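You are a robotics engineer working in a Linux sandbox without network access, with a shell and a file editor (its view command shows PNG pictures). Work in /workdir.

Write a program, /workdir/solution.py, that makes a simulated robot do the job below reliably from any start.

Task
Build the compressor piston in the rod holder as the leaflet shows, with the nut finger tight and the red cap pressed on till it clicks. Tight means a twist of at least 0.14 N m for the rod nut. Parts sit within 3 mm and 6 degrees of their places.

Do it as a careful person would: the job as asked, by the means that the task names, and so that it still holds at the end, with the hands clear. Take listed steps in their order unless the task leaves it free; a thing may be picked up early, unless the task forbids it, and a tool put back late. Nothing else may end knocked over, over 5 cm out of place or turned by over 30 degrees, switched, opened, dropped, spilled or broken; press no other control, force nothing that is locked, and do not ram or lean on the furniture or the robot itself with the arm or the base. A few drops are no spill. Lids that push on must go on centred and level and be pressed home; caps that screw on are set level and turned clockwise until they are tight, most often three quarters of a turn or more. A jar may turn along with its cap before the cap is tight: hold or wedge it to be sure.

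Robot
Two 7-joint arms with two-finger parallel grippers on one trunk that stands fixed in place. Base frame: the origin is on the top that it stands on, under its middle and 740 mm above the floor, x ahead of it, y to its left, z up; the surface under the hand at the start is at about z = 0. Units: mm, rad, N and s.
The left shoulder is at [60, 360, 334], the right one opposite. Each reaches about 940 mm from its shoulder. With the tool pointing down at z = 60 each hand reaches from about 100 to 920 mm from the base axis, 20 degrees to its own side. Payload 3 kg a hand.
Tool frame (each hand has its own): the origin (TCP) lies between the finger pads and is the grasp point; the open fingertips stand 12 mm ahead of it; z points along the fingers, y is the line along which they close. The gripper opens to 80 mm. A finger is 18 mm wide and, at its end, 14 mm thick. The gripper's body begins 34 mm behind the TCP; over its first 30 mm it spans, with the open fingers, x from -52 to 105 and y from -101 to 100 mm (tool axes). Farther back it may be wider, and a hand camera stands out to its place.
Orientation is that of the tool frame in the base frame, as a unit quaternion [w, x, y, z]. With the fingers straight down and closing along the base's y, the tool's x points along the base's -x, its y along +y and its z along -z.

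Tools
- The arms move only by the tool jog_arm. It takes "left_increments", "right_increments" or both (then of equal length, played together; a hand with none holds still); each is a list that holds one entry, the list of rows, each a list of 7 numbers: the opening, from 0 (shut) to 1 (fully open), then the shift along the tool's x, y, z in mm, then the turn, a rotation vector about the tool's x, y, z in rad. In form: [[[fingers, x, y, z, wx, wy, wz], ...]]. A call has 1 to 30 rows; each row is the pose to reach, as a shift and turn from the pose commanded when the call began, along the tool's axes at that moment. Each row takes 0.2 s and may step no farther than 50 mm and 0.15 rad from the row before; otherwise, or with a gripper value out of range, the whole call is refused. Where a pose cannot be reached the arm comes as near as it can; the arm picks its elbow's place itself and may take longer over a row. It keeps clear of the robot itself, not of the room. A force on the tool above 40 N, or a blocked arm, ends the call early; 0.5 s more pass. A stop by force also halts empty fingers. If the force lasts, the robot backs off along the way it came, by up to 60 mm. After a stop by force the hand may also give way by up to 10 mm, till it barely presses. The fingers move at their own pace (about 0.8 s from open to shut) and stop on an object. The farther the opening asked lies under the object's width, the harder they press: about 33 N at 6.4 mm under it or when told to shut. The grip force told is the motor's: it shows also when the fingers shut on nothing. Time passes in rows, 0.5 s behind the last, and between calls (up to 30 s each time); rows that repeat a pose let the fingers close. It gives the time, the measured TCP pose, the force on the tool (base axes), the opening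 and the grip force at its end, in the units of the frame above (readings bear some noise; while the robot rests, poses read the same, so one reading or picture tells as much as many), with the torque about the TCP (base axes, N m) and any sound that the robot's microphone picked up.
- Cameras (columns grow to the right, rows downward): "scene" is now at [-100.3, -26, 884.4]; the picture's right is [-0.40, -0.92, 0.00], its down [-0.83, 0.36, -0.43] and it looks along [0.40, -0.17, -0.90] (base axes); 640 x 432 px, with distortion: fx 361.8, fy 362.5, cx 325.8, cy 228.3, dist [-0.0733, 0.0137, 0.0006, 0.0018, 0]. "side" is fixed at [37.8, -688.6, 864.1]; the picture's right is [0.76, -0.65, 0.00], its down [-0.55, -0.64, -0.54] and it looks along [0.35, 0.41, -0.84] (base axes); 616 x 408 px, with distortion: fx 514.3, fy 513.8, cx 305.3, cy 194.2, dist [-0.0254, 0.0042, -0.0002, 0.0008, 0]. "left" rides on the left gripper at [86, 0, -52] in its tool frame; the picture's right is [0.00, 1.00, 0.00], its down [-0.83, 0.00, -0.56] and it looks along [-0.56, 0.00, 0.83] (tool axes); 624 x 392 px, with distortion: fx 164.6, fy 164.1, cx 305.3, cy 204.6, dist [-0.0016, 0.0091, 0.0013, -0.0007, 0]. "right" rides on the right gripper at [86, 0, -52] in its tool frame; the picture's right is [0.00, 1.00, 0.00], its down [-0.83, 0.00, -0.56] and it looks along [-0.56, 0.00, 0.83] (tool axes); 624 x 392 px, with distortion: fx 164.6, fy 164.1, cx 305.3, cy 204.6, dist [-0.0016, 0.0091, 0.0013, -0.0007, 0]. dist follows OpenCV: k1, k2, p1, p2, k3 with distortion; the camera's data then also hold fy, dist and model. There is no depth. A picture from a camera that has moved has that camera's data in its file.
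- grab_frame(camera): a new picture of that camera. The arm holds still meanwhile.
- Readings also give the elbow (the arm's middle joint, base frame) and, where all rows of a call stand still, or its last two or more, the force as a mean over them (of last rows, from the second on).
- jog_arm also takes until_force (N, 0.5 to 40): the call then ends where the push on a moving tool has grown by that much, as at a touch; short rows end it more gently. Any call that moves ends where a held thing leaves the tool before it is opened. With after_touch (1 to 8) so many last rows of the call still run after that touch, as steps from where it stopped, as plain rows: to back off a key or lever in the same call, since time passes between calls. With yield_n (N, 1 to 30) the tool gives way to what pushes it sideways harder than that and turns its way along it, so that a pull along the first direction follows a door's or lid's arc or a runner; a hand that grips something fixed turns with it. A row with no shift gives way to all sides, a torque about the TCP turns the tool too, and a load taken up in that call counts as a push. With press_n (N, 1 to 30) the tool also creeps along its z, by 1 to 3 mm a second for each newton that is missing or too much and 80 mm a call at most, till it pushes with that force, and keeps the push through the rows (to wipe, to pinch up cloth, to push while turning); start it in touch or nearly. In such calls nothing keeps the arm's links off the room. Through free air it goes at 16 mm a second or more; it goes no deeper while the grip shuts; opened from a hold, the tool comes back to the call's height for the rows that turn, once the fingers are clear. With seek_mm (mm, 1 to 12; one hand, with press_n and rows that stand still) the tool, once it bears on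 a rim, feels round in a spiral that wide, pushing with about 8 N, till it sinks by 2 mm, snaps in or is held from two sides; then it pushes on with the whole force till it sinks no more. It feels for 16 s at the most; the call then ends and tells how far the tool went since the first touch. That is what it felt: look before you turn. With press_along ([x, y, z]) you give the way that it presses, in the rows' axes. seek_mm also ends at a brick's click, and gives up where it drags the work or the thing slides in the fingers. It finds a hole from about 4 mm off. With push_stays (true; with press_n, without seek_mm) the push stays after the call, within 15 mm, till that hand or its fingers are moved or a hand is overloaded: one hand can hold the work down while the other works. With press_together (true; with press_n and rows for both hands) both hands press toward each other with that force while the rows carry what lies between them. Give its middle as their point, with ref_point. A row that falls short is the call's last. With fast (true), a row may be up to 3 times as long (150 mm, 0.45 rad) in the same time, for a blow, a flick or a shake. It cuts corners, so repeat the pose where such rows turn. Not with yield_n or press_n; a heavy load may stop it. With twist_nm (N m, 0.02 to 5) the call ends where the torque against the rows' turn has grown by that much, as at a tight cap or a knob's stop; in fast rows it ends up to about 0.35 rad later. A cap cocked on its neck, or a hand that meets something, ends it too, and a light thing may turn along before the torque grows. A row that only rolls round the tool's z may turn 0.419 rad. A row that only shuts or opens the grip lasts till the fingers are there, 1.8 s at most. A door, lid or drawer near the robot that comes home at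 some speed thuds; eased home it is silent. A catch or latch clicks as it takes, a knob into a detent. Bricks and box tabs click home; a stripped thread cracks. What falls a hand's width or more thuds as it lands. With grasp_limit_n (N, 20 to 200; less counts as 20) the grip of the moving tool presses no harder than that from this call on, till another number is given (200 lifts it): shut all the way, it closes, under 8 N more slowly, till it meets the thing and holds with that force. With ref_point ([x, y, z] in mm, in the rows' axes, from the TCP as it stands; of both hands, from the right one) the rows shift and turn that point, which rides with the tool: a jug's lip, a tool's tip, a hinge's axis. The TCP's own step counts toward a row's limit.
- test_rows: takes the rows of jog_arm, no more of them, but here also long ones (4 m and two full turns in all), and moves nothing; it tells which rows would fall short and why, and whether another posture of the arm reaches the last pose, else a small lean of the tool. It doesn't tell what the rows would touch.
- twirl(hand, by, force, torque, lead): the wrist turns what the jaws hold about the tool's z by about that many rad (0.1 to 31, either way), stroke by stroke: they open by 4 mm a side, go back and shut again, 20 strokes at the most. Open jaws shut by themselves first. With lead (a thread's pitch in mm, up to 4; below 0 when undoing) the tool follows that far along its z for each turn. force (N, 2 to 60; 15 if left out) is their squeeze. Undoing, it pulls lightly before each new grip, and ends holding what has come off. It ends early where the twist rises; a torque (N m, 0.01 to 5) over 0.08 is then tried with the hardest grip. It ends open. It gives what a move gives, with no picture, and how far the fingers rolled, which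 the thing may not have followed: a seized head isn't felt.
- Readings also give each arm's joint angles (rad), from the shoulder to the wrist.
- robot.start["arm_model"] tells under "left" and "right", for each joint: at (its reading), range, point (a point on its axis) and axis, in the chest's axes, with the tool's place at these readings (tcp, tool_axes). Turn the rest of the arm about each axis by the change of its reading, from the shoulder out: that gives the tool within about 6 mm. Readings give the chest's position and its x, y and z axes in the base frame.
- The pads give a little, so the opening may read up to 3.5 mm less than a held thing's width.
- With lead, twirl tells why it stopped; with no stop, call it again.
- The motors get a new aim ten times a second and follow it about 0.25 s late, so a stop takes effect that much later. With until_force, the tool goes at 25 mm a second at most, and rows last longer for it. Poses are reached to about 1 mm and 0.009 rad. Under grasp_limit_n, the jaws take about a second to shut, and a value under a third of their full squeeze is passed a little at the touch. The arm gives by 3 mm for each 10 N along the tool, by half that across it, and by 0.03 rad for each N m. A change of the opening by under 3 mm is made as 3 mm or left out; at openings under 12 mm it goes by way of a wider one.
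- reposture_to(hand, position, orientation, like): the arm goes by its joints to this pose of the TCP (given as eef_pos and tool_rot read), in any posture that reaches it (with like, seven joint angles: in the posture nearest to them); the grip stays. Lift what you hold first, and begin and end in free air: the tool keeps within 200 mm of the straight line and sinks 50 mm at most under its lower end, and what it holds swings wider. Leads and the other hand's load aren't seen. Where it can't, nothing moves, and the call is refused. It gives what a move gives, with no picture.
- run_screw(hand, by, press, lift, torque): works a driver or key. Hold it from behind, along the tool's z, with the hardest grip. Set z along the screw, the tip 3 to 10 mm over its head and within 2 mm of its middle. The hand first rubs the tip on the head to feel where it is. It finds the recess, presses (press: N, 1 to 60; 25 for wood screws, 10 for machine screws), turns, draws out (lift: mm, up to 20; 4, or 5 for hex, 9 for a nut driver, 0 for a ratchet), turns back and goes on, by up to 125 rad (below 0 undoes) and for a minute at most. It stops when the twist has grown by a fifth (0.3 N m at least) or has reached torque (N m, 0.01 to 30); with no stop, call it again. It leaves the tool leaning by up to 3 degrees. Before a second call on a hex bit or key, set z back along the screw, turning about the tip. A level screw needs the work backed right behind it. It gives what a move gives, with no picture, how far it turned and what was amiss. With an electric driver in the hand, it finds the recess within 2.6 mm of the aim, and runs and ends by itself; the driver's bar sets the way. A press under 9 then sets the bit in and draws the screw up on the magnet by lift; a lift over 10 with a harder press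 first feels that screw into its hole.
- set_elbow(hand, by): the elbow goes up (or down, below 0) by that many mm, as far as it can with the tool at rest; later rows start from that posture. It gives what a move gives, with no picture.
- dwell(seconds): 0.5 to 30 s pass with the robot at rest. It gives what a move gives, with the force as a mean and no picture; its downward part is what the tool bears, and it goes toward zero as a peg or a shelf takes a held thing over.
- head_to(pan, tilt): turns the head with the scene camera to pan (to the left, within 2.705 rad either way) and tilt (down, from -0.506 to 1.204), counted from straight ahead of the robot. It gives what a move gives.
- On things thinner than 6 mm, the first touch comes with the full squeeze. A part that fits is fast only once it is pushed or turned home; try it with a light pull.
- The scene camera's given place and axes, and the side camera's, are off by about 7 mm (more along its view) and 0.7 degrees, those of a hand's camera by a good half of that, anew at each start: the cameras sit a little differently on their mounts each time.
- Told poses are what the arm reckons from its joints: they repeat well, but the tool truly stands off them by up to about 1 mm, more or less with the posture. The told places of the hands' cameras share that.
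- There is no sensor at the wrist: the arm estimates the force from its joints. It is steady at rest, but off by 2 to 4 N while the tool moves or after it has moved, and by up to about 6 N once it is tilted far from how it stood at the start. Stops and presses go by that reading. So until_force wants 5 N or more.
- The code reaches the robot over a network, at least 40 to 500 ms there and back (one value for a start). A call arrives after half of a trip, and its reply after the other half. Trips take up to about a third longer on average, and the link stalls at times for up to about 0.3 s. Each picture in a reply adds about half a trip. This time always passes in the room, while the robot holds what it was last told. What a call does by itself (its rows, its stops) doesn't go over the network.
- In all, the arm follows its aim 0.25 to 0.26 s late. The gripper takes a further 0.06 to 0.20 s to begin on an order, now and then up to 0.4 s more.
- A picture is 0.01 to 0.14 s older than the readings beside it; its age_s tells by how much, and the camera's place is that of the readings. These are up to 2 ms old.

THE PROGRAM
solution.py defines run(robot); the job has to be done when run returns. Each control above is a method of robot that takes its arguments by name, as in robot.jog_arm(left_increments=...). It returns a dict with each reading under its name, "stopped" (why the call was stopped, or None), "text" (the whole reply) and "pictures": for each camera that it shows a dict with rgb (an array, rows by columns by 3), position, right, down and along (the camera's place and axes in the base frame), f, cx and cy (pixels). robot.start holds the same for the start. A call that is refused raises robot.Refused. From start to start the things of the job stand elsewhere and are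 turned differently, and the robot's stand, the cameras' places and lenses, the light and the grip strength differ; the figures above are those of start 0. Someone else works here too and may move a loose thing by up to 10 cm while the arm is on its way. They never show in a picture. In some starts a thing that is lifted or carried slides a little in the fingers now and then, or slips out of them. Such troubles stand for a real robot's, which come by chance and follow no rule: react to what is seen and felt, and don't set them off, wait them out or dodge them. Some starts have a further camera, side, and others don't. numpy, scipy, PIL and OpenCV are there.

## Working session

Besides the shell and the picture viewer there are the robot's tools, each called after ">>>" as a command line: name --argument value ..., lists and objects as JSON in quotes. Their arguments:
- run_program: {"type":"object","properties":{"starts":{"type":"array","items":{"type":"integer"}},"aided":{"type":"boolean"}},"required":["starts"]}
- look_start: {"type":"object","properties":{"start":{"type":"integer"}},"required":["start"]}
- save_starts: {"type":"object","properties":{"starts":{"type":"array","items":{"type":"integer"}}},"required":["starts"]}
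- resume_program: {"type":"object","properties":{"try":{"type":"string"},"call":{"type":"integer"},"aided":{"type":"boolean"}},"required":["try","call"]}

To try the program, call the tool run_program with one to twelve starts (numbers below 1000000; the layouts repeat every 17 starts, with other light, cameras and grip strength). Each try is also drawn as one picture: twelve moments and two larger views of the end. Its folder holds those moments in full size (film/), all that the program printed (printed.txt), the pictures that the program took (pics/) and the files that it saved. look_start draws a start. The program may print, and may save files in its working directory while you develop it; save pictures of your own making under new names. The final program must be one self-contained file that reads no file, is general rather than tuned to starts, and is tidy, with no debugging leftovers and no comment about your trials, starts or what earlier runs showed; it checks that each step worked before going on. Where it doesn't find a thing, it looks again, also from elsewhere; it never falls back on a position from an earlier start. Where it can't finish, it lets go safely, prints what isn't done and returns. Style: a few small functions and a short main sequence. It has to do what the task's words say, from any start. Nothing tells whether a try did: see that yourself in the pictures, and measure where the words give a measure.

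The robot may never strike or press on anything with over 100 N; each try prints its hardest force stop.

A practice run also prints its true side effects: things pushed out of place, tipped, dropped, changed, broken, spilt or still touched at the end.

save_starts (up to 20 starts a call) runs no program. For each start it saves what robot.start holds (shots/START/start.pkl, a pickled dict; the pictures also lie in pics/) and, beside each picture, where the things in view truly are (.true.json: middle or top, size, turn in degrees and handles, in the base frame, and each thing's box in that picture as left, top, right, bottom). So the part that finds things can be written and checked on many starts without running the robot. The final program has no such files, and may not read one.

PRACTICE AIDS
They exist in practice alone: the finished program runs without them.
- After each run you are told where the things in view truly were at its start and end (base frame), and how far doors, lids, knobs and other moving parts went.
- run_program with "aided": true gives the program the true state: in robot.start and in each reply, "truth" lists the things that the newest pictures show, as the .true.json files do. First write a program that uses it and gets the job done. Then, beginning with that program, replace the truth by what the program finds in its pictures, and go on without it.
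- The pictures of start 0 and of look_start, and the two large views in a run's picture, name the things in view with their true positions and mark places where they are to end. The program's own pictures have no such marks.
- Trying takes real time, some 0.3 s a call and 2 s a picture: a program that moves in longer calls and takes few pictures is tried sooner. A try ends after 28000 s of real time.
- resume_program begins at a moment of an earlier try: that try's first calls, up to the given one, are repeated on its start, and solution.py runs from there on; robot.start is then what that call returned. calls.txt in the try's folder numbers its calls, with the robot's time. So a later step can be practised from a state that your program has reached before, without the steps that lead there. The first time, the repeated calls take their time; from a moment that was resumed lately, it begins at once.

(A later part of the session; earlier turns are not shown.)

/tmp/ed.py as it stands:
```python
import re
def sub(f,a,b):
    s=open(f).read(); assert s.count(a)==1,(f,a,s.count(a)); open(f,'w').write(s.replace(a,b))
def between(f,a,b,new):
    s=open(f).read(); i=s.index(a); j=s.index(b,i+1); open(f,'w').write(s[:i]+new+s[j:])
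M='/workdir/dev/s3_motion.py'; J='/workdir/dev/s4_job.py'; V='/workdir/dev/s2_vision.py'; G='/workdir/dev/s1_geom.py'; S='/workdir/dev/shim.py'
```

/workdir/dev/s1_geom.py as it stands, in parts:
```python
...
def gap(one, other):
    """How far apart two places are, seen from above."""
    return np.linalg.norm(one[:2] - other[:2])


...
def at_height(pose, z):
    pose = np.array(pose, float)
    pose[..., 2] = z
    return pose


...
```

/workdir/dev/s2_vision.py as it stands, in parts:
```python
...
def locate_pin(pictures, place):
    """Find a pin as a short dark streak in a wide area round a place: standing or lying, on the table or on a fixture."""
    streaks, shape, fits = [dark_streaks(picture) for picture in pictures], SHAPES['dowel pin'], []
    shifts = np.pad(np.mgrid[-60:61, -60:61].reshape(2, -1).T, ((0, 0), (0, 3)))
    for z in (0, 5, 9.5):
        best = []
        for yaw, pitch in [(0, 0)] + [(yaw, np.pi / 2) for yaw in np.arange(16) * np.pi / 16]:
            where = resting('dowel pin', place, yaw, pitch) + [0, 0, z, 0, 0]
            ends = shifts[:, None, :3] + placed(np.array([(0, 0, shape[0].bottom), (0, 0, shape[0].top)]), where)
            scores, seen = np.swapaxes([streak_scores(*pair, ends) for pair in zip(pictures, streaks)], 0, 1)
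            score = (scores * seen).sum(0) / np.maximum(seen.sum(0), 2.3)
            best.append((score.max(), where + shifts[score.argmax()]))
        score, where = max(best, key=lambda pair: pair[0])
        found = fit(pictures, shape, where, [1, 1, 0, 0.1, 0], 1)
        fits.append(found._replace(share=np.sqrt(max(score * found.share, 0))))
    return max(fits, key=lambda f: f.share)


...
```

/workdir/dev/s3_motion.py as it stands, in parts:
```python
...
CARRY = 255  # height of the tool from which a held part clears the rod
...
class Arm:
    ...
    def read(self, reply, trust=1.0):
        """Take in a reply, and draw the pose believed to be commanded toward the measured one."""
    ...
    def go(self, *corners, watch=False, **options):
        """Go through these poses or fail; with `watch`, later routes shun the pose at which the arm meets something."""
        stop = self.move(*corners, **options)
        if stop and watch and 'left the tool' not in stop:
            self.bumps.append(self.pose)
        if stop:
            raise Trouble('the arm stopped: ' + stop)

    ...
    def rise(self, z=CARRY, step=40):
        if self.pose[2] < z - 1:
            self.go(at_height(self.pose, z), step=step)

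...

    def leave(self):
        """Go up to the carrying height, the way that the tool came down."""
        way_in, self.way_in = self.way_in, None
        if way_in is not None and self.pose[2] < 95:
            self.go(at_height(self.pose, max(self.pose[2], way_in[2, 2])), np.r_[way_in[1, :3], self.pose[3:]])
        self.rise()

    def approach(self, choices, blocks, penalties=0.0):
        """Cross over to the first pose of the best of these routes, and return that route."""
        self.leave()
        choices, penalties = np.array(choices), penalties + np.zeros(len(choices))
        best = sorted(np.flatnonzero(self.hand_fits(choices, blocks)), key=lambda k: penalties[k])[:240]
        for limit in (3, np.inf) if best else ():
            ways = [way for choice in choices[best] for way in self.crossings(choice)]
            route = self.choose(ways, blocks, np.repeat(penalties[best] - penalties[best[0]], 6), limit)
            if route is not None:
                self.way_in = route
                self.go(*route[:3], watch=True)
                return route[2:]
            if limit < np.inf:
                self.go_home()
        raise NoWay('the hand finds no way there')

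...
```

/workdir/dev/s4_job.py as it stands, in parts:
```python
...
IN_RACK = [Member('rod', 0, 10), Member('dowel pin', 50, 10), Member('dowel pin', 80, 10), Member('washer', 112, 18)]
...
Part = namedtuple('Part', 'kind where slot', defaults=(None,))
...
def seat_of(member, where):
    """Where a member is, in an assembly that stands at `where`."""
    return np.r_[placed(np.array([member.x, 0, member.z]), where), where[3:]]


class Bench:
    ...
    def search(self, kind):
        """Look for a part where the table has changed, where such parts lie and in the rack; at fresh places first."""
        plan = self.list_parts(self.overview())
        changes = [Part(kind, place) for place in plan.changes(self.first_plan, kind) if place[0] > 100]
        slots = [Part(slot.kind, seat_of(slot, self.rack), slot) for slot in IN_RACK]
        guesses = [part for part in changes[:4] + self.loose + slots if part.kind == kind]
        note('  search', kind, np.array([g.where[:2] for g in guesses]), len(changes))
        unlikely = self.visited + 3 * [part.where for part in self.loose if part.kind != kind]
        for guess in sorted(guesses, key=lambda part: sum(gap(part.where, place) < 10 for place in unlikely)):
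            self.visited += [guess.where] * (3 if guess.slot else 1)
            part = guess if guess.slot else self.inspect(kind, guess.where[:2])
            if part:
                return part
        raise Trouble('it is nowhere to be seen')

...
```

```bash
cd /workdir && python - <<'E'
exec(open('/tmp/ed.py').read())
between(M,"    def leave(self):","    def approach(",'''    def leave(self):
        """Go up to the carrying height; from low places, the way that the tool came down."""
        way_in = self.way_in
        if way_in is not None and way_in[2, 2] < 150 and self.pose[2] < CARRY - 10:
            self.go(at_height(self.pose, max(self.pose[2], way_in[2, 2])), np.r_[way_in[1, :3], self.pose[3:]])
        self.rise()

''')
sub(V,"for z in (0, 5, 9.5):","for z in (0, 5, 10):")
sub(J,"""            if part:
                return part
""","""            if part:
                return next((slot for slot in slots if gap(slot.where, part.where) < 4 and not part.where[4]), part)
""")
sub(J,"slots = [Part(slot.kind, seat_of(slot, self.rack), slot) for slot in IN_RACK]\n        guesses","slots = [Part(kind, seat_of(slot, self.rack), slot) for slot in IN_RACK if slot.kind == kind]\n        guesses")
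E
grep -n "TEST DROP\|TROUBLE\|STEP" runs/046_start200/log.txt | sed -n 1,60p | grep -A12 "dowel"; grep -n dwell runs/046_start200/log.txt | cut -c1-80; echo;  grep -n "TEST DROP\|TROUBLE\|STEP" runs/046_start204/log.txt | grep -A8 "dowel"; cat dev/res.py
```

```text
746:STEP dowel pin -17 145
763:TROUBLE TEST DROP at [403. 282. 255.]
844:STEP dowel pin 17 145
900:TROUBLE it is not between the fingers
955:TROUBLE it is not between the fingers
1011:TROUBLE it is not between the fingers
1066:TROUBLE it is not between the fingers
1124:TROUBLE it is not between the fingers
1187:TROUBLE it is not between the fingers
1242:TROUBLE it is not between the fingers
1295:TROUBLE it is not between the fingers
1353:TROUBLE it is not between the fingers
1412:TROUBLE it is not between the fingers
1467:TROUBLE it is not between the fingers
1525:TROUBLE it is not between the fingers
201:169 dwell r build_in/build_in/deliver/_dropping_pick t 317.3 p [296.6, -729.
384:317 dwell r build_in/build_in/deliver/_dropping_pick t 584.6 p [297.2, -730.
462:380 dwell r build_in/build_in/deliver/_dropping_pick t 689.9 p [297.2, -730.
537:441 dwell r build_in/build_in/deliver/_dropping_pick t 798.5 p [297.1, -730.
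762:644 dwell r build_in/build_in/deliver/_dropping_pick t 1176.1 p [298.1, -729

584:STEP dowel pin -17 145
612:STEP dowel pin 17 145
629:TROUBLE TEST DROP at [459. -79. 295.]
696:TROUBLE the hand met something on its way down
757:TROUBLE it is not between the fingers
821:TROUBLE it is not between the fingers
884:TROUBLE it is not between the fingers
959:TROUBLE it is not between the fingers
1023:TROUBLE neither hand could take it where it lay
1083:TROUBLE it is not between the fingers

# ---- development only: goes on from a moment of a logged run, with a search for the part in hand
import re as _re, glob as _glob
def _run(robot):
    d = _glob.glob('/workdir/runs/%s*' % _RUN)[0]; L = open(d + '/log.txt').read()
    L = L[:_re.search(r'^%d ' % (_CALL + 1), L, _re.M).start()] if _re.search(r'^%d ' % (_CALL + 1), L, _re.M) else L
    L = L[:max(m.end() for m in _re.finditer(r'^(\d+) .*$', L, _re.M) if int(m.group(1)) <= _CALL)]
    mounts = [np.array(eval(x)) / [1, 1, 1, 1e3, 1e3, 1e3] for x in _re.findall(r'^mount (\[.*\])', L, _re.M)]
    holders = [np.array(eval(x)) for x in _re.findall(r'^holder (\[.*\])', L, _re.M)]
    arms = [Arm(robot, 'right'), Arm(robot, 'left')]; arms = arms if holders[0][1] < 0 else arms[::-1]
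    bench = Bench(arms, round(holders[0][1] / 2) * 2)
    for a, m, h in zip(arms, mounts, holders): a.mount, a.holder = m, np.r_[h[:3], round(h[3] / (np.pi / 2)) * np.pi / 2 if abs(h[3] + 1.57) < 0.011 else h[3], 0]
    ns = [int(n) for n in _re.findall(r'^(\d+) PIC survey/overview', L, _re.M)][-3:]
    def pic(n):
        class R:
            def grab_frame(s, camera): return {'pictures': {camera: _pickle.load(open(d + '/p%03d.pkl' % n, 'rb'))['pic']}}
        a = copy(arms[0]); a.robot = R(); return a.look()
    b = copy(bench); b.overview = lambda: [pic(n) for n in ns]; b.work_with = b.view = lambda *a: None
    b.calibrate = lambda *a: setattr(b, 'stack', arms[0].holder); b.survey()
    for k in ('fixed', 'leaflet', 'rack', 'first_plan', 'stack', 'loose'): setattr(bench, k, getattr(b, k))
    done = len(_re.findall(r'^STEP', L, _re.M)) - 1; bench.built = STEPS[:done]
    taken = [s.kind for s in STEPS[:done + 1]]
    bench.loose = [p for p in bench.loose if p.slot and p.kind not in taken]
    if taken.count('dowel pin') == 1: bench.loose.append(Part('dowel pin', seat_of(IN_RACK[_PIN], bench.rack), IN_RACK[_PIN]))
    last = _re.findall(r'^\d+ jog_arm (.) ', L, _re.M)[-1]; bench.arm = next(a for a in arms if a.side[0] == last); bench.surveys = 3
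    _init = Errand.__init__
    def init(s, bench, step): _init(s, bench, step); s.claimed = len(bench.built) == done
    Errand.__init__ = init
    try:
        for step in STEPS[done:done + _MORE]: build_in(bench, step)
        print('done')
    except Trouble as t: print('Stopped', t)
```

```bash
cd /workdir && grep -n dwell runs/046_start204/log.txt | cut -c1-80;  sed -n 629,700p runs/046_start204/log.txt | grep -v "jog_arm\|test_rows" | cut -c1-200; dev/mkres 046_start200 644 2 1
```

```text
116:99 dwell r build_in/build_in/deliver/_dropping_pick t 192.5 p [249.9, -136.8
254:206 dwell r build_in/build_in/deliver/_dropping_pick t 413.6 p [388.6, -433.
393:317 dwell r build_in/build_in/deliver/_dropping_pick t 640.6 p [311.8, -122.
493:397 dwell r build_in/build_in/deliver/_dropping_pick t 798.5 p [369.8, 20.2,
565:456 dwell r build_in/build_in/deliver/_dropping_pick t 916.0 p [395.5, -324.
628:508 dwell r build_in/build_in/deliver/_dropping_pick t 1020.7 p [459.8, -79.
TROUBLE TEST DROP at [459. -79. 295.]
513 PIC build_in/build_in/deliver/_dropping_pick/pick/claim/search/overview/view/look
516 PIC build_in/build_in/deliver/_dropping_pick/pick/claim/search/overview/view/look
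519 PIC build_in/build_in/deliver/_dropping_pick/pick/claim/search/overview/view/look
  loose washer [531.01, -60.71, 18.0, -1.54, 0.0]
  loose nut [270.0, -214.0, 0.0, 0.0, 0.0]
  loose cap [410.0, -282.0, 0.0, 0.0, 0.0]
  loose top plate [336.0, 160.0, 0.0, 1.22, 0.0]
  search dowel pin [[530.0, 0.0], [528.0, -30.0], [550.0, 16.0], [632.0, -104.0], [529.85, 0.53], [531.15, -29.44]] 12
523 PIC build_in/build_in/deliver/_dropping_pick/pick/claim/search/inspect/view/look
529 reposture_to r build_in/build_in/deliver/_dropping_pick/pick/claim/search/inspect/view/approach/go_home t 1053.2 p [498.6, -271.3, 425.2] w 0.0 F [-3.2, -1.8, 2.4] q [0.21, -0.35, -0.01, 2.2, -0.0
533 PIC build_in/build_in/deliver/_dropping_pick/pick/claim/search/inspect/view/look
537 PIC build_in/build_in/deliver/_dropping_pick/pick/claim/search/inspect/view/look
  inspect dowel pin [530.0, 0.0] [525.2, -0.07, 0.02, 0.25, 0.28] 0.38 5.46
541 PIC build_in/build_in/deliver/_dropping_pick/pick/claim/search/inspect/view/look
545 PIC build_in/build_in/deliver/_dropping_pick/pick/claim/search/inspect/view/look
549 PIC build_in/build_in/deliver/_dropping_pick/pick/claim/search/inspect/view/look
  inspect dowel pin [528.0, -30.0] [530.1, -34.2, 0.08, 1.34, 0.3] 0.36 4.3
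553 PIC build_in/build_in/deliver/_dropping_pick/pick/claim/search/inspect/view/look
557 PIC build_in/build_in/deliver/_dropping_pick/pick/claim/search/inspect/view/look
561 PIC build_in/build_in/deliver/_dropping_pick/pick/claim/search/inspect/view/look
  inspect dowel pin [550.0, 16.0] [559.98, 6.67, 2.59, 3.27, 1.31] 0.31 0.57
565 PIC build_in/build_in/deliver/_dropping_pick/pick/claim/search/inspect/view/look
569 PIC build_in/build_in/deliver/_dropping_pick/pick/claim/search/inspect/view/look
573 PIC build_in/build_in/deliver/_dropping_pick/pick/claim/search/inspect/view/look
  inspect dowel pin [632.0, -104.0] [622.3, -104.0, 2.51, 0.0, 1.26] 0.0 -19.8
577 PIC build_in/build_in/deliver/_dropping_pick/pick/spot/look
  spot dowel pin [529.87, 1.38, 10.0, -1.53, 0.0] 0.5 0.85
  grasp right Hold(leans=(0, -0.25), point=(-3.5, 0, 9), height=16.5, opening=20, width=4.9) [2.09, 0.0, 0.0]
TROUBLE the hand met something on its way down
584 PIC build_in/build_in/deliver/_dropping_pick/pick/claim/search/overview/view/look
1397 solution.py
```

>>> resume_program --try "046_start200" --call 644 --aided true

```text
start 200: the program ran to its end; ended at 2194 s after 698 calls; force stops 0; side effects: none; picture: runs/047_start200/film.png
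truly, at the start (base frame, mm): piston rod middle [453.0, 444.0, 103.0], turned -86.0 degrees; bottom plate middle [313.0, 344.0, 10.0], turned -90.0 degrees; rider band middle [148.0, -66.0, 6.0], turned -52.0 degrees; ring carrier middle [265.0, 200.0, 7.0], turned -119.0 degrees; scraper ring middle [359.0, -6.0, 4.0], turned -86.0 degrees; ring carrier middle [204.0, 337.0, 7.0], turned -72.0 degrees; sealing ring middle [165.0, 234.0, 4.0], turned -92.0 degrees; ring carrier middle [208.0, 452.0, 7.0], turned -74.0 degrees; sealing ring middle [198.0, 109.0, 4.0], turned -75.0 degrees; band carrier middle [351.0, 429.0, 9.0], turned -96.0 degrees; rider band middle [274.0, -114.0, 6.0], turned -104.0 degrees; dowel pin middle [456.0, 394.0, 21.0], turned -86.0 degrees; dowel pin middle [458.0, 364.0, 21.0], turned -86.0 degrees; top plate middle [231.0, 538.0, 5.0], turned -123.0 degrees; rod washer middle [460.0, 332.0, 20.0], turned -86.0 degrees; rod nut middle [336.0, 85.0, 6.0], turned -53.0 degrees
truly, at the end (base frame, mm): piston rod middle [360.0, 220.0, 103.0], turned -90.0 degrees; bottom plate middle [360.0, 220.0, 90.0], turned -121.0 degrees; rider band middle [361.0, 220.0, 151.0], turned -23.0 degrees; ring carrier middle [360.0, 220.0, 107.0], turned -44.0 degrees; scraper ring middle [361.0, 220.0, 109.0], turned -68.0 degrees; ring carrier middle [360.0, 220.0, 120.0], turned -72.0 degrees; sealing ring middle [361.0, 220.0, 136.0], turned 16.0 degrees; ring carrier middle [360.0, 220.0, 134.0], turned -118.0 degrees; sealing ring middle [361.0, 220.0, 123.0], turned -30.0 degrees; band carrier middle [360.0, 220.0, 149.0], turned -90.0 degrees; rider band middle [361.0, 220.0, 94.0], turned -104.0 degrees; dowel pin middle [398.0,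 250.0, 3.0], turned -144.0 degrees; top plate middle [231.0, 538.0, 5.0], turned -123.0 degrees; rod washer middle [461.0, 332.0, 20.0], turned -86.0 degrees; rod nut middle [336.0, 85.0, 6.0], turned -53.0 degrees; thread cap middle [299.0, 130.0, 7.0], turned -55.0 degrees
dowel pin: neither hand could take it where it lay
dowel pin: neither hand could take it where it lay
dowel pin: neither hand could take it where it lay
dowel pin: it is not between the fingers
dowel pin: neither hand could take it where it lay
dowel pin: neither hand could take it where it lay
dowel pin: it is not between the fingers
dowel pin: neither hand could take it where it lay
dowel pin: neither hand could take it where it lay
dowel pin: neither hand could take it where it lay
dowel pin: neither hand could take it where it lay
dowel pin: it is not between the fingers
dowel pin: neither hand could take it where it lay
dowel pin: neither hand could take it where it lay
dowel pin: it is not between the fingers
Stopped the dowel pin could not be seated
robot time 2193.6 calls 698 cpu 90
```

```bash
cd /workdir && grep -v "jog_arm\|test_rows\|PIC\|  loose" runs/047_start200/log.txt | cut -c1-220 | head -70; grep -n "push_out" runs/047_start200/log.txt | cut -c1-200 | head -30
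```

```text
fixtures [0.87, 0.75, 0.58] [360.0, 220.0, 0.0, -1.54, 0.0] [456.0, 394.0, 0.0, -1.46, 0.0] [488.0, 36.0, 0.0, -1.65, 0.0]
rack [453.58, 445.03, 0.0, -1.5, 0.0] 0.53 351.52 [460.48, 341.15, 0.0, 1.64, 0.0] 0.28 -29.9
STEP dowel pin -17 145
  search dowel pin [[458.0, 364.0], [398.0, 252.0], [360.0, 264.0], [476.0, 466.0], [456.91, 395.14], [456.91, 395.14], [458.91, 365.21]] 5
  inspect dowel pin [458, 364] [456.5, 394.91, 9.2, 0.0, 0.0] 0.59 15.74
  spot dowel pin [455.87, 395.18, 10.0, -1.5, 0.0] 0.52 1.04
  grasp left Hold(leans=(0, -0.25), point=(-3.5, 0, 9), height=16.5, opening=20, width=4.9) [-0.79, 0.0, 0.0]
  spot dowel pin [455.72, 395.01, 10.0, -1.5, 0.0] 0.46 0.23
  width 5.0
  goal [-0.03, 0.12, 0.0, 0.04, 0.0] 0.54
  lower [0.0, 0.0, 0.0, 0.0, 0.0] [1.6, -0.24, 0.1] stopped in row 20 (left hand): the force on the tool changed by as much as was asked; the commanded pose now lies on the row's line, as far along as the tool got
  pat 0.9 stopped in row 7 (left hand): the force on the tool changed by as much as was asked; the commanded pose now lies on the row's line, as far along as the tool got 
STEP dowel pin 17 145
  search dowel pin [[456.0, 394.0], [458.0, 364.0], [398.0, 250.0], [472.0, 464.0], [455.72, 395.01], [457.82, 365.09]] 6
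  inspect dowel pin [456, 394] [466.09, 434.35, 2.9, 1.74, 1.57] 0.24 -4.34
  inspect dowel pin [398, 250] [404.75, 242.04, 2.9, 2.18, 1.57] 0.55 5.94
TROUBLE neither hand could take it where it lay
  search dowel pin [[398.0, 250.0], [456.0, 394.0], [458.0, 364.0], [464.0, 328.0], [455.72, 395.01], [457.82, 365.09]] 8
  inspect dowel pin [398, 250] [404.63, 242.05, 2.9, 2.17, 1.57] 0.53 3.59
TROUBLE neither hand could take it where it lay
  search dowel pin [[456.0, 394.0], [458.0, 364.0], [398.0, 252.0], [360.0, 264.0], [455.72, 395.01], [457.82, 365.09]] 5
  inspect dowel pin [360, 264] [404.42, 242.43, 2.9, 2.2, 1.57] 0.43 5.03
TROUBLE neither hand could take it where it lay
  search dowel pin [[456.0, 394.0], [458.0, 364.0], [398.0, 250.0], [472.0, 464.0], [455.72, 395.01], [457.82, 365.09]] 7
  inspect dowel pin [472, 464] [455.61, 477.32, 2.9, 0.15, 1.57] 0.31 -2.32
  inspect dowel pin [456, 394] [445.8, 424.36, 12.9, 2.02, 1.57] 0.22 -7.22
  inspect dowel pin [458, 364] [451.94, 333.6, 4.2, 0.0, 0.0] 0.23 -6.66
  spot dowel pin [457.07, 395.54, 10.0, -1.5, 0.0] 0.5 1.44
  grasp left Hold(leans=(0, -0.25), point=(-3.5, 0, 9), height=16.5, opening=20, width=4.9) [-2.36, 0.0, 0.0]
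  spot dowel pin [457.05, 395.4, 10.0, -1.51, 0.0] 0.39 0.13
  width 0.0
TROUBLE it is not between the fingers
  search dowel pin [[456.0, 394.0], [398.0, 250.0], [458.0, 364.0], [252.0, 522.0], [457.05, 395.4], [458.96, 365.47]] 8
  inspect dowel pin [252, 522] [261.25, 541.74, 7.9, 1.91, 1.57] 0.24 -7.38
  inspect dowel pin [398, 250] [404.61, 242.11, 2.9, 2.15, 1.57] 0.54 4.35
TROUBLE neither hand could take it where it lay
  search dowel pin [[456.0, 394.0], [458.0, 364.0], [398.0, 252.0], [360.0, 264.0], [457.05, 395.4], [458.96, 365.47]] 5
  inspect dowel pin [360, 264] [404.34, 242.52, 2.9, 2.2, 1.57] 0.43 4.05
TROUBLE neither hand could take it where it lay
  search dowel pin [[456.0, 394.0], [458.0, 364.0], [398.0, 250.0], [472.0, 464.0], [457.05, 395.4], [458.96, 365.47]] 5
  inspect dowel pin [472, 464] [456.93, 478.45, 2.9, 0.08, 1.57] 0.32 -0.98
  inspect dowel pin [458, 364] [461.43, 342.3, 9.2, -0.0, 0.0] 0.27 -5.77
  spot dowel pin [459.05, 365.21, 10.0, -1.5, 0.0] 0.5 0.27
  grasp left Hold(leans=(0, -0.25), point=(-3.5, 0, 9), height=16.5, opening=20, width=4.9) [-2.09, 0.0, 0.0]
  spot dowel pin [458.93, 365.38, 10.0, -1.5, 0.0] 0.39 0.2
  width 0.0
TROUBLE it is not between the fingers
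  search dowel pin [[398.0, 250.0], [456.0, 394.0], [458.0, 364.0], [250.0, 520.0], [456.86, 395.31], [458.93, 365.38]] 8
  inspect dowel pin [250, 520] [239.11, 554.09, -0.8, 0.04, 0.0] 0.23 -9.88
  inspect dowel pin [398, 250] [404.57, 242.0, 2.9, 2.15, 1.57] 0.53 2.86
TROUBLE neither hand could take it where it lay
  search dowel pin [[456.0, 394.0], [458.0, 364.0], [398.0, 252.0], [476.0, 466.0], [456.86, 395.31], [458.93, 365.38]] 6
  inspect dowel pin [476, 466] [486.96, 454.09, 7.9, 1.64, 1.57] 0.29 -0.04
  inspect dowel pin [398, 252] [404.39, 242.38, 2.9, 2.16, 1.57] 0.54 5.78
TROUBLE neither hand could take it where it lay
  search dowel pin [[456.0, 394.0], [458.0, 364.0], [398.0, 248.0], [472.0, 464.0], [456.86, 395.31], [458.93, 365.38]] 7
  inspect dowel pin [472, 464] [487.62, 443.34, 7.9, 1.63, 1.57] 0.3 -0.76
  inspect dowel pin [456, 394] [450.47, 422.5, 2.9, 2.28, 1.57] 0.23 -3.46
438 reposture_to l build_in/deliver/pick/claim/search/inspect/view/approach/go_home t 1816.0 p [498.7, 270.8, 425.2] w 0.0 F [0.6, 1.2, 0.6] q [0.19, -0.35, 0.01, 2.2, -0.0, 1.3, -0.2] {'like': [0.2, -0.35, 0.0, 2.2, 0.0
  inspect dowel pin [398, 248] [404.55, 242.31, 2.9, 2.16, 1.57] 0.56 5.93
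TROUBLE neither hand could take it where it lay
  search dowel pin [[398.0, 250.0], [456.0, 396.0], [458.0, 364.0], [464.0, 326.0], [456.86, 395.31], [458.93, 365.38]] 7
  inspect dowel pin [464, 326] [460.12, 364.65, -0.8, -0.0, 0.0] 0.27 -0.67
  inspect dowel pin [398, 250] [404.76, 242.14, 2.9, 2.18, 1.57] 0.48 2.78
TROUBLE neither hand could take it where it lay
  search dowel pin [[456.0, 394.0], [458.0, 364.0], [398.0, 252.0], [476.0, 464.0], [456.86, 395.31], [458.93, 365.38]] 7
  inspect dowel pin [476, 464] [486.9, 456.62, 7.9, 1.64, 1.57] 0.3 0.0
  inspect dowel pin [456, 394] [469.6, 324.6, 12.9, 1.89, 1.57] 0.21 -8.79
  inspect dowel pin [458, 364] [467.54, 316.46, 12.9, 2.69, 1.57] 0.23 -8.86
  spot dowel pin [457.17, 395.63, 10.0, -1.5, 0.0] 0.51 0.44
103:82 jog_arm l build_in/deliver/pick/reach_for/push_out/work_with/park/approach/go t 1301.8 p [296.9, 730.0, 429.5] w 80.0 F [0.4, 0.9, -1.2] q [-0.42, -0.44, -0.49, 2.21, -0.2, 1.32, 0.78]   
130:112 jog_arm l build_in/deliver/pick/reach_for/push_out/work_with/park/approach/go t 1343.3 p [297.9, 730.9, 430.5] w 79.7 F [0.0, -0.8, -0.6] q [-0.34, -0.45, -0.55, 2.2, -0.24, 1.34, 0.81]   
157:142 jog_arm l build_in/deliver/pick/reach_for/push_out/work_with/park/approach/go t 1383.2 p [298.4, 730.0, 430.5] w 79.7 F [-0.7, -1.7, -1.1] q [-0.31, -0.46, -0.58, 2.21, -0.26, 1.34, 0.82]   
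251:241 jog_arm l build_in/deliver/pick/reach_for/push_out/work_with/park/approach/go t 1529.1 p [298.3, 730.1, 429.4] w 80.0 F [-0.3, -1.6, -0.1] q [-0.19, -0.5, -0.66, 2.21, -0.31, 1.35, 0.88]   
278:271 jog_arm l build_in/deliver/pick/reach_for/push_out/work_with/park/approach/go t 1569.9 p [298.8, 729.7, 430.3] w 79.7 F [-1.0, -0.4, -0.7] q [-0.16, -0.51, -0.69, 2.2, -0.33, 1.36, 0.89]   
362:358 jog_arm l build_in/deliver/pick/reach_for/push_out/work_with/park/approach/go t 1697.7 p [297.8, 730.4, 430.3] w 79.7 F [0.7, -0.8, -0.7] q [-0.16, -0.52, -0.7, 2.2, -0.33, 1.36, 0.89]   
399:400 jog_arm l build_in/deliver/pick/reach_for/push_out/work_with/park/approach/go t 1758.5 p [297.9, 729.6, 430.2] w 79.4 F [-0.1, 0.0, -0.4] q [-0.09, -0.55, -0.74, 2.2, -0.37, 1.38, 0.92]   
449:457 jog_arm l build_in/deliver/pick/reach_for/push_out/work_with/park/approach/go t 1845.6 p [298.3, 730.3, 429.4] w 79.4 F [0.0, -0.6, 0.5] q [-0.4, -0.44, -0.5, 2.21, -0.21, 1.33, 0.78]   
486:499 jog_arm l build_in/deliver/pick/reach_for/push_out/work_with/park/approach/go t 1902.5 p [297.3, 730.2, 429.5] w 80.0 F [0.1, -0.8, -0.5] q [-0.29, -0.48, -0.59, 2.21, -0.26, 1.34, 0.83]   
592:612 jog_arm l build_in/deliver/pick/reach_for/push_out/work_with/park/approach/go t 2072.6 p [298.4, 729.8, 429.8] w 80.0 F [0.3, -1.9, -0.8] q [-0.48, -0.43, -0.44, 2.21, -0.18, 1.32, 0.76]   
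630:655 jog_arm l build_in/deliver/pick/reach_for/push_out/work_with/park/approach/go t 2135.1 p [297.7, 730.1, 429.3] w 79.7 F [-0.4, -0.4, -1.3] q [-0.39, -0.44, -0.51, 2.21, -0.22, 1.33, 0.78]   
```

```bash
cd /workdir && cat dev/plan.py; cat dev/why.py; ls dev shots | head -80
```

```text
"""planner offline: best cost for every pick of every layout"""
from fake import *
from truths import things
import sys
note=lambda *a:print(*a) if a[0] in ("  push","  aside") else None
exec(open('/workdir/dev/s2_vision.py').read()); exec(open('/workdir/dev/s4_job.py').read())
NAME={'rod washer':'washer','rod nut':'nut','thread cap':'cap','piston rod':'rod'}
def bench_of(s):
    T=things(s); A=s in (0,5,14); side='right' if A else 'left'; hy=-180 if A else 220
    r=Fake(s); arm=Arm(r,side); far=Arm(r,arm.other)
    b=Bench([arm,far],hy); b.work_with(arm); b.holder=b.stack=arm.holder=far.holder=np.array([360,hy,0,-np.pi/2,0.])
    leaf=next((t for t in T if t['name']=='leaflet'),None)
    yaw=np.radians(leaf['yaw']) if leaf else -np.pi/2; c=np.array(leaf['centre'][:2]) if leaf else np.array([580,hy-200 if A else -70.])
    behind=heading(yaw+np.pi/2); foot=c-behind*97
    rod=next(t for t in T if t['name']=='piston rod'); b.rack=np.r_[rod['centre'][:2],0,np.radians(rod['yaw']),0]
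    b.fixed=[WALL]+blocks_of(SHAPES['holder'],b.holder)+[Block(*(foot+behind*97),270,0,yaw,215,105,0.46)]+blocks_of(SHAPES['rack'],b.rack)
    b.loose=[Part(m.kind,seat_of(m,b.rack),m) for m in IN_RACK]
    for t in T:
        k=NAME.get(t['name'],t['name'])
        if k in SHAPES and k not in ('rod','dowel pin','washer'): b.loose.append(Part(k,np.r_[t['centre'][:2],0,0,0.]))
    return b
CAPS={9:(284,206),12:(294,220),5:(414,-282),7:(432,208),0:(346,-278)}
def try_layout(s):
    b=bench_of(s); out=[]; r=b.arm.robot
    if s in CAPS: b.loose.append(Part('cap',np.r_[CAPS[s],0,0,0.]))
    class Seen(Exception): pass
    costs=[]
    ch=Arm.choose
    def choose(self,routes,blocks,penalties=0.0,limit=np.inf):
        route=ch(self,routes,blocks,penalties,limit)
        if route is not None: costs.append(self.last[[np.allclose(r,route) for r in routes].index(True)])
        return route
    stn=Arm.strain
    def strain(self,*a): self.last=stn(self,*a); return self.last
    Arm.strain=strain; Arm.choose=choose; Arm.look=lambda self:None
    b.overview(); b.work_with(b.far)
    for v in [((0,-150),430,0,0.35),((0,150),430,0,0.35),((-30, 0), 170, 0, 0.72), ((30, 60), 260, -1.5, 0.72), ((-30, -40), 170, 1.5, 0.72), ((-130, 0), 160, 0, 0)]: b.view(b.stack,*v)
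    out.append('cal %.1f'%max(costs))
    for st in STEPS:
        e=Errand(b,st); costs.clear()
        if not any(p.kind==st.kind for p in b.loose): out.append('?'); b.built.append(st); continue
        part=b.claim(st.kind,False)
        try:
            def take(part):
                part=part._replace(where=part.where+[0,0,0,np.random.rand()*(st.kind=='nut'),0])
                yaw,lean=e.reach_for(part,YAWS)
                if st.kind=='nut': yaw,lean=e.reach_for(part,YAWS)
                hold=e.hold; e.held=Held(hold.point + attitude(0, lean).T @ [0, 0, -hold.height], part.where[3] - yaw, lean); e.offered=True; return lean
            lean=take(part)
            if e.hold.leans is MAKESHIFT:
                pl=b.free_places(); e.move_aside()
                out.append('(%s%.2f %.1f)'%('F' if b.arm is b.far else '',lean,max(costs))); costs.clear()
                take(Part(e.kind,np.r_[pl[0],0,0]))
            arm=b.arm
            e.aim=lambda:None; e.check_grip=lambda:None; e.lower=lambda yaw:None
            e.place()
            if st.kind=='nut': r.twirl=lambda **k:r.reply(); e.tighten()
            e.is_seated(); out.append(('F' if arm is b.far else '')+'%.1f'%max(costs))
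        except Trouble as t: out.append('X:'+'/'.join(f.name for f in __import__('traceback').extract_tb(t.__traceback__)[1:]))
        b.built.append(st)
    Arm.choose=ch; Arm.strain=stn
    print(s,' '.join(out),'homes',r.homes,flush=True)
if __name__=='__main__':
  for s in map(int,sys.argv[1:]): try_layout(s)
from plan import *
def why(arm,routes,blocks):
    self=arm
    joints, short = follow(self.side, self.joints, self.path(routes, 70, 0.25))
    sl=np.minimum(joints - LOWEST, HIGHEST - joints)
    fingers = [(6, x, side * (self.opening / 2 + 7), z, 8) for side in (-1, 1) for x in (-4, 4) for z in (6, -15)]
    balls = np.r_[BALLS, fingers]
    centres, radii = spheres(self.side, joints, balls), balls[:, 4]
    R=np.array([(distance_to(block, centres[:, :, 8:]) - radii[8:] - 8*(balls[8:,0]<6)) for block in blocks])
    others = np.c_[spheres(self.other, np.array(self.reply[self.other + '_joint angles']), BALLS), BALLS[:, 4]]
    fixed = np.r_[MAST, others[:12]]
    G=np.array([(np.linalg.norm(centres[:, :, 8:] - b[:3], axis=-1) - radii[8:] - b[3]) for b in fixed])
    S=np.array([(np.linalg.norm(centres[:, :, 18:] - centres[:, :, k:k + 1], axis=-1) - radii[18:] - radii[k]) for k in range(8)])
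    out=[]
    for i in range(len(routes)):
        a=lambda M:(int(M.min()),tuple(int(x) for x in np.unravel_index(M.argmin(),M.shape)))
        out.append((min(sl[i].min()*50,R[:,i].min()-3,G[:,i].min()-10,S[:,i].min()-10,centres[i,:,8:21,2].min()-110,(0.08-short[i])*300),f"yaw {np.degrees(routes[i][-1][3]):.0f} lean {routes[i][-1][4]:.2f} short {short[i]:.2f} slack {sl[i].min():.2f} j{np.unravel_index(sl[i].argmin(),sl[i].shape)[1]+1} room {a(R[:,i])} fixed {a(G[:,i])} self {a(S[:,i])} low {centres[i,:,8:23,2].min():.0f} n {joints.shape[1]}"))
    return out
def best(arm,choices,blocks,n=8):
    ways=np.array([[arm.pose,*w] for c in np.array(choices) for w in arm.crossings(c)]); o=why(arm,ways,blocks)
    o=[max(o[k:k+6]) for k in range(0,len(o),6)]
    for m,t in sorted(o,reverse=True)[:n]: print('  %.1f'%m,t)
dev:
base.py
cam.py
crop.py
dims.py
ds.py
e1.py
e2.py
e2lib.py
e3.py
e3lib.py
fake.py
final
inject.py
kin.py
lg
lib.py
log.py
lp.py
mk
mkres
old
plan.py
py
res.py
s1_geom.py
s2_vision.py
s3_motion.py
s4_job.py
shim.py
shw.py
slips.py
surv.py
t1.py
t10.py
t11.py
t12.py
t13.py
t14.py
t15.py
t16.py
t17.py
t18.py
t19.py
t2.py
t20.py
t21.py
t22.py
t3.py
t4.py
t5.py
t6.py
t7.py
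t8.py
t9.py
tr.py
truths.py
why.py
x1.py
x2.py
x3.py
x4.py

shots:
0
1
10
11
12
13
14
15
16
2
3
4
5
6
7
8
```

```bash
cd /workdir && dev/mk
```

```text
1365 solution.py
```

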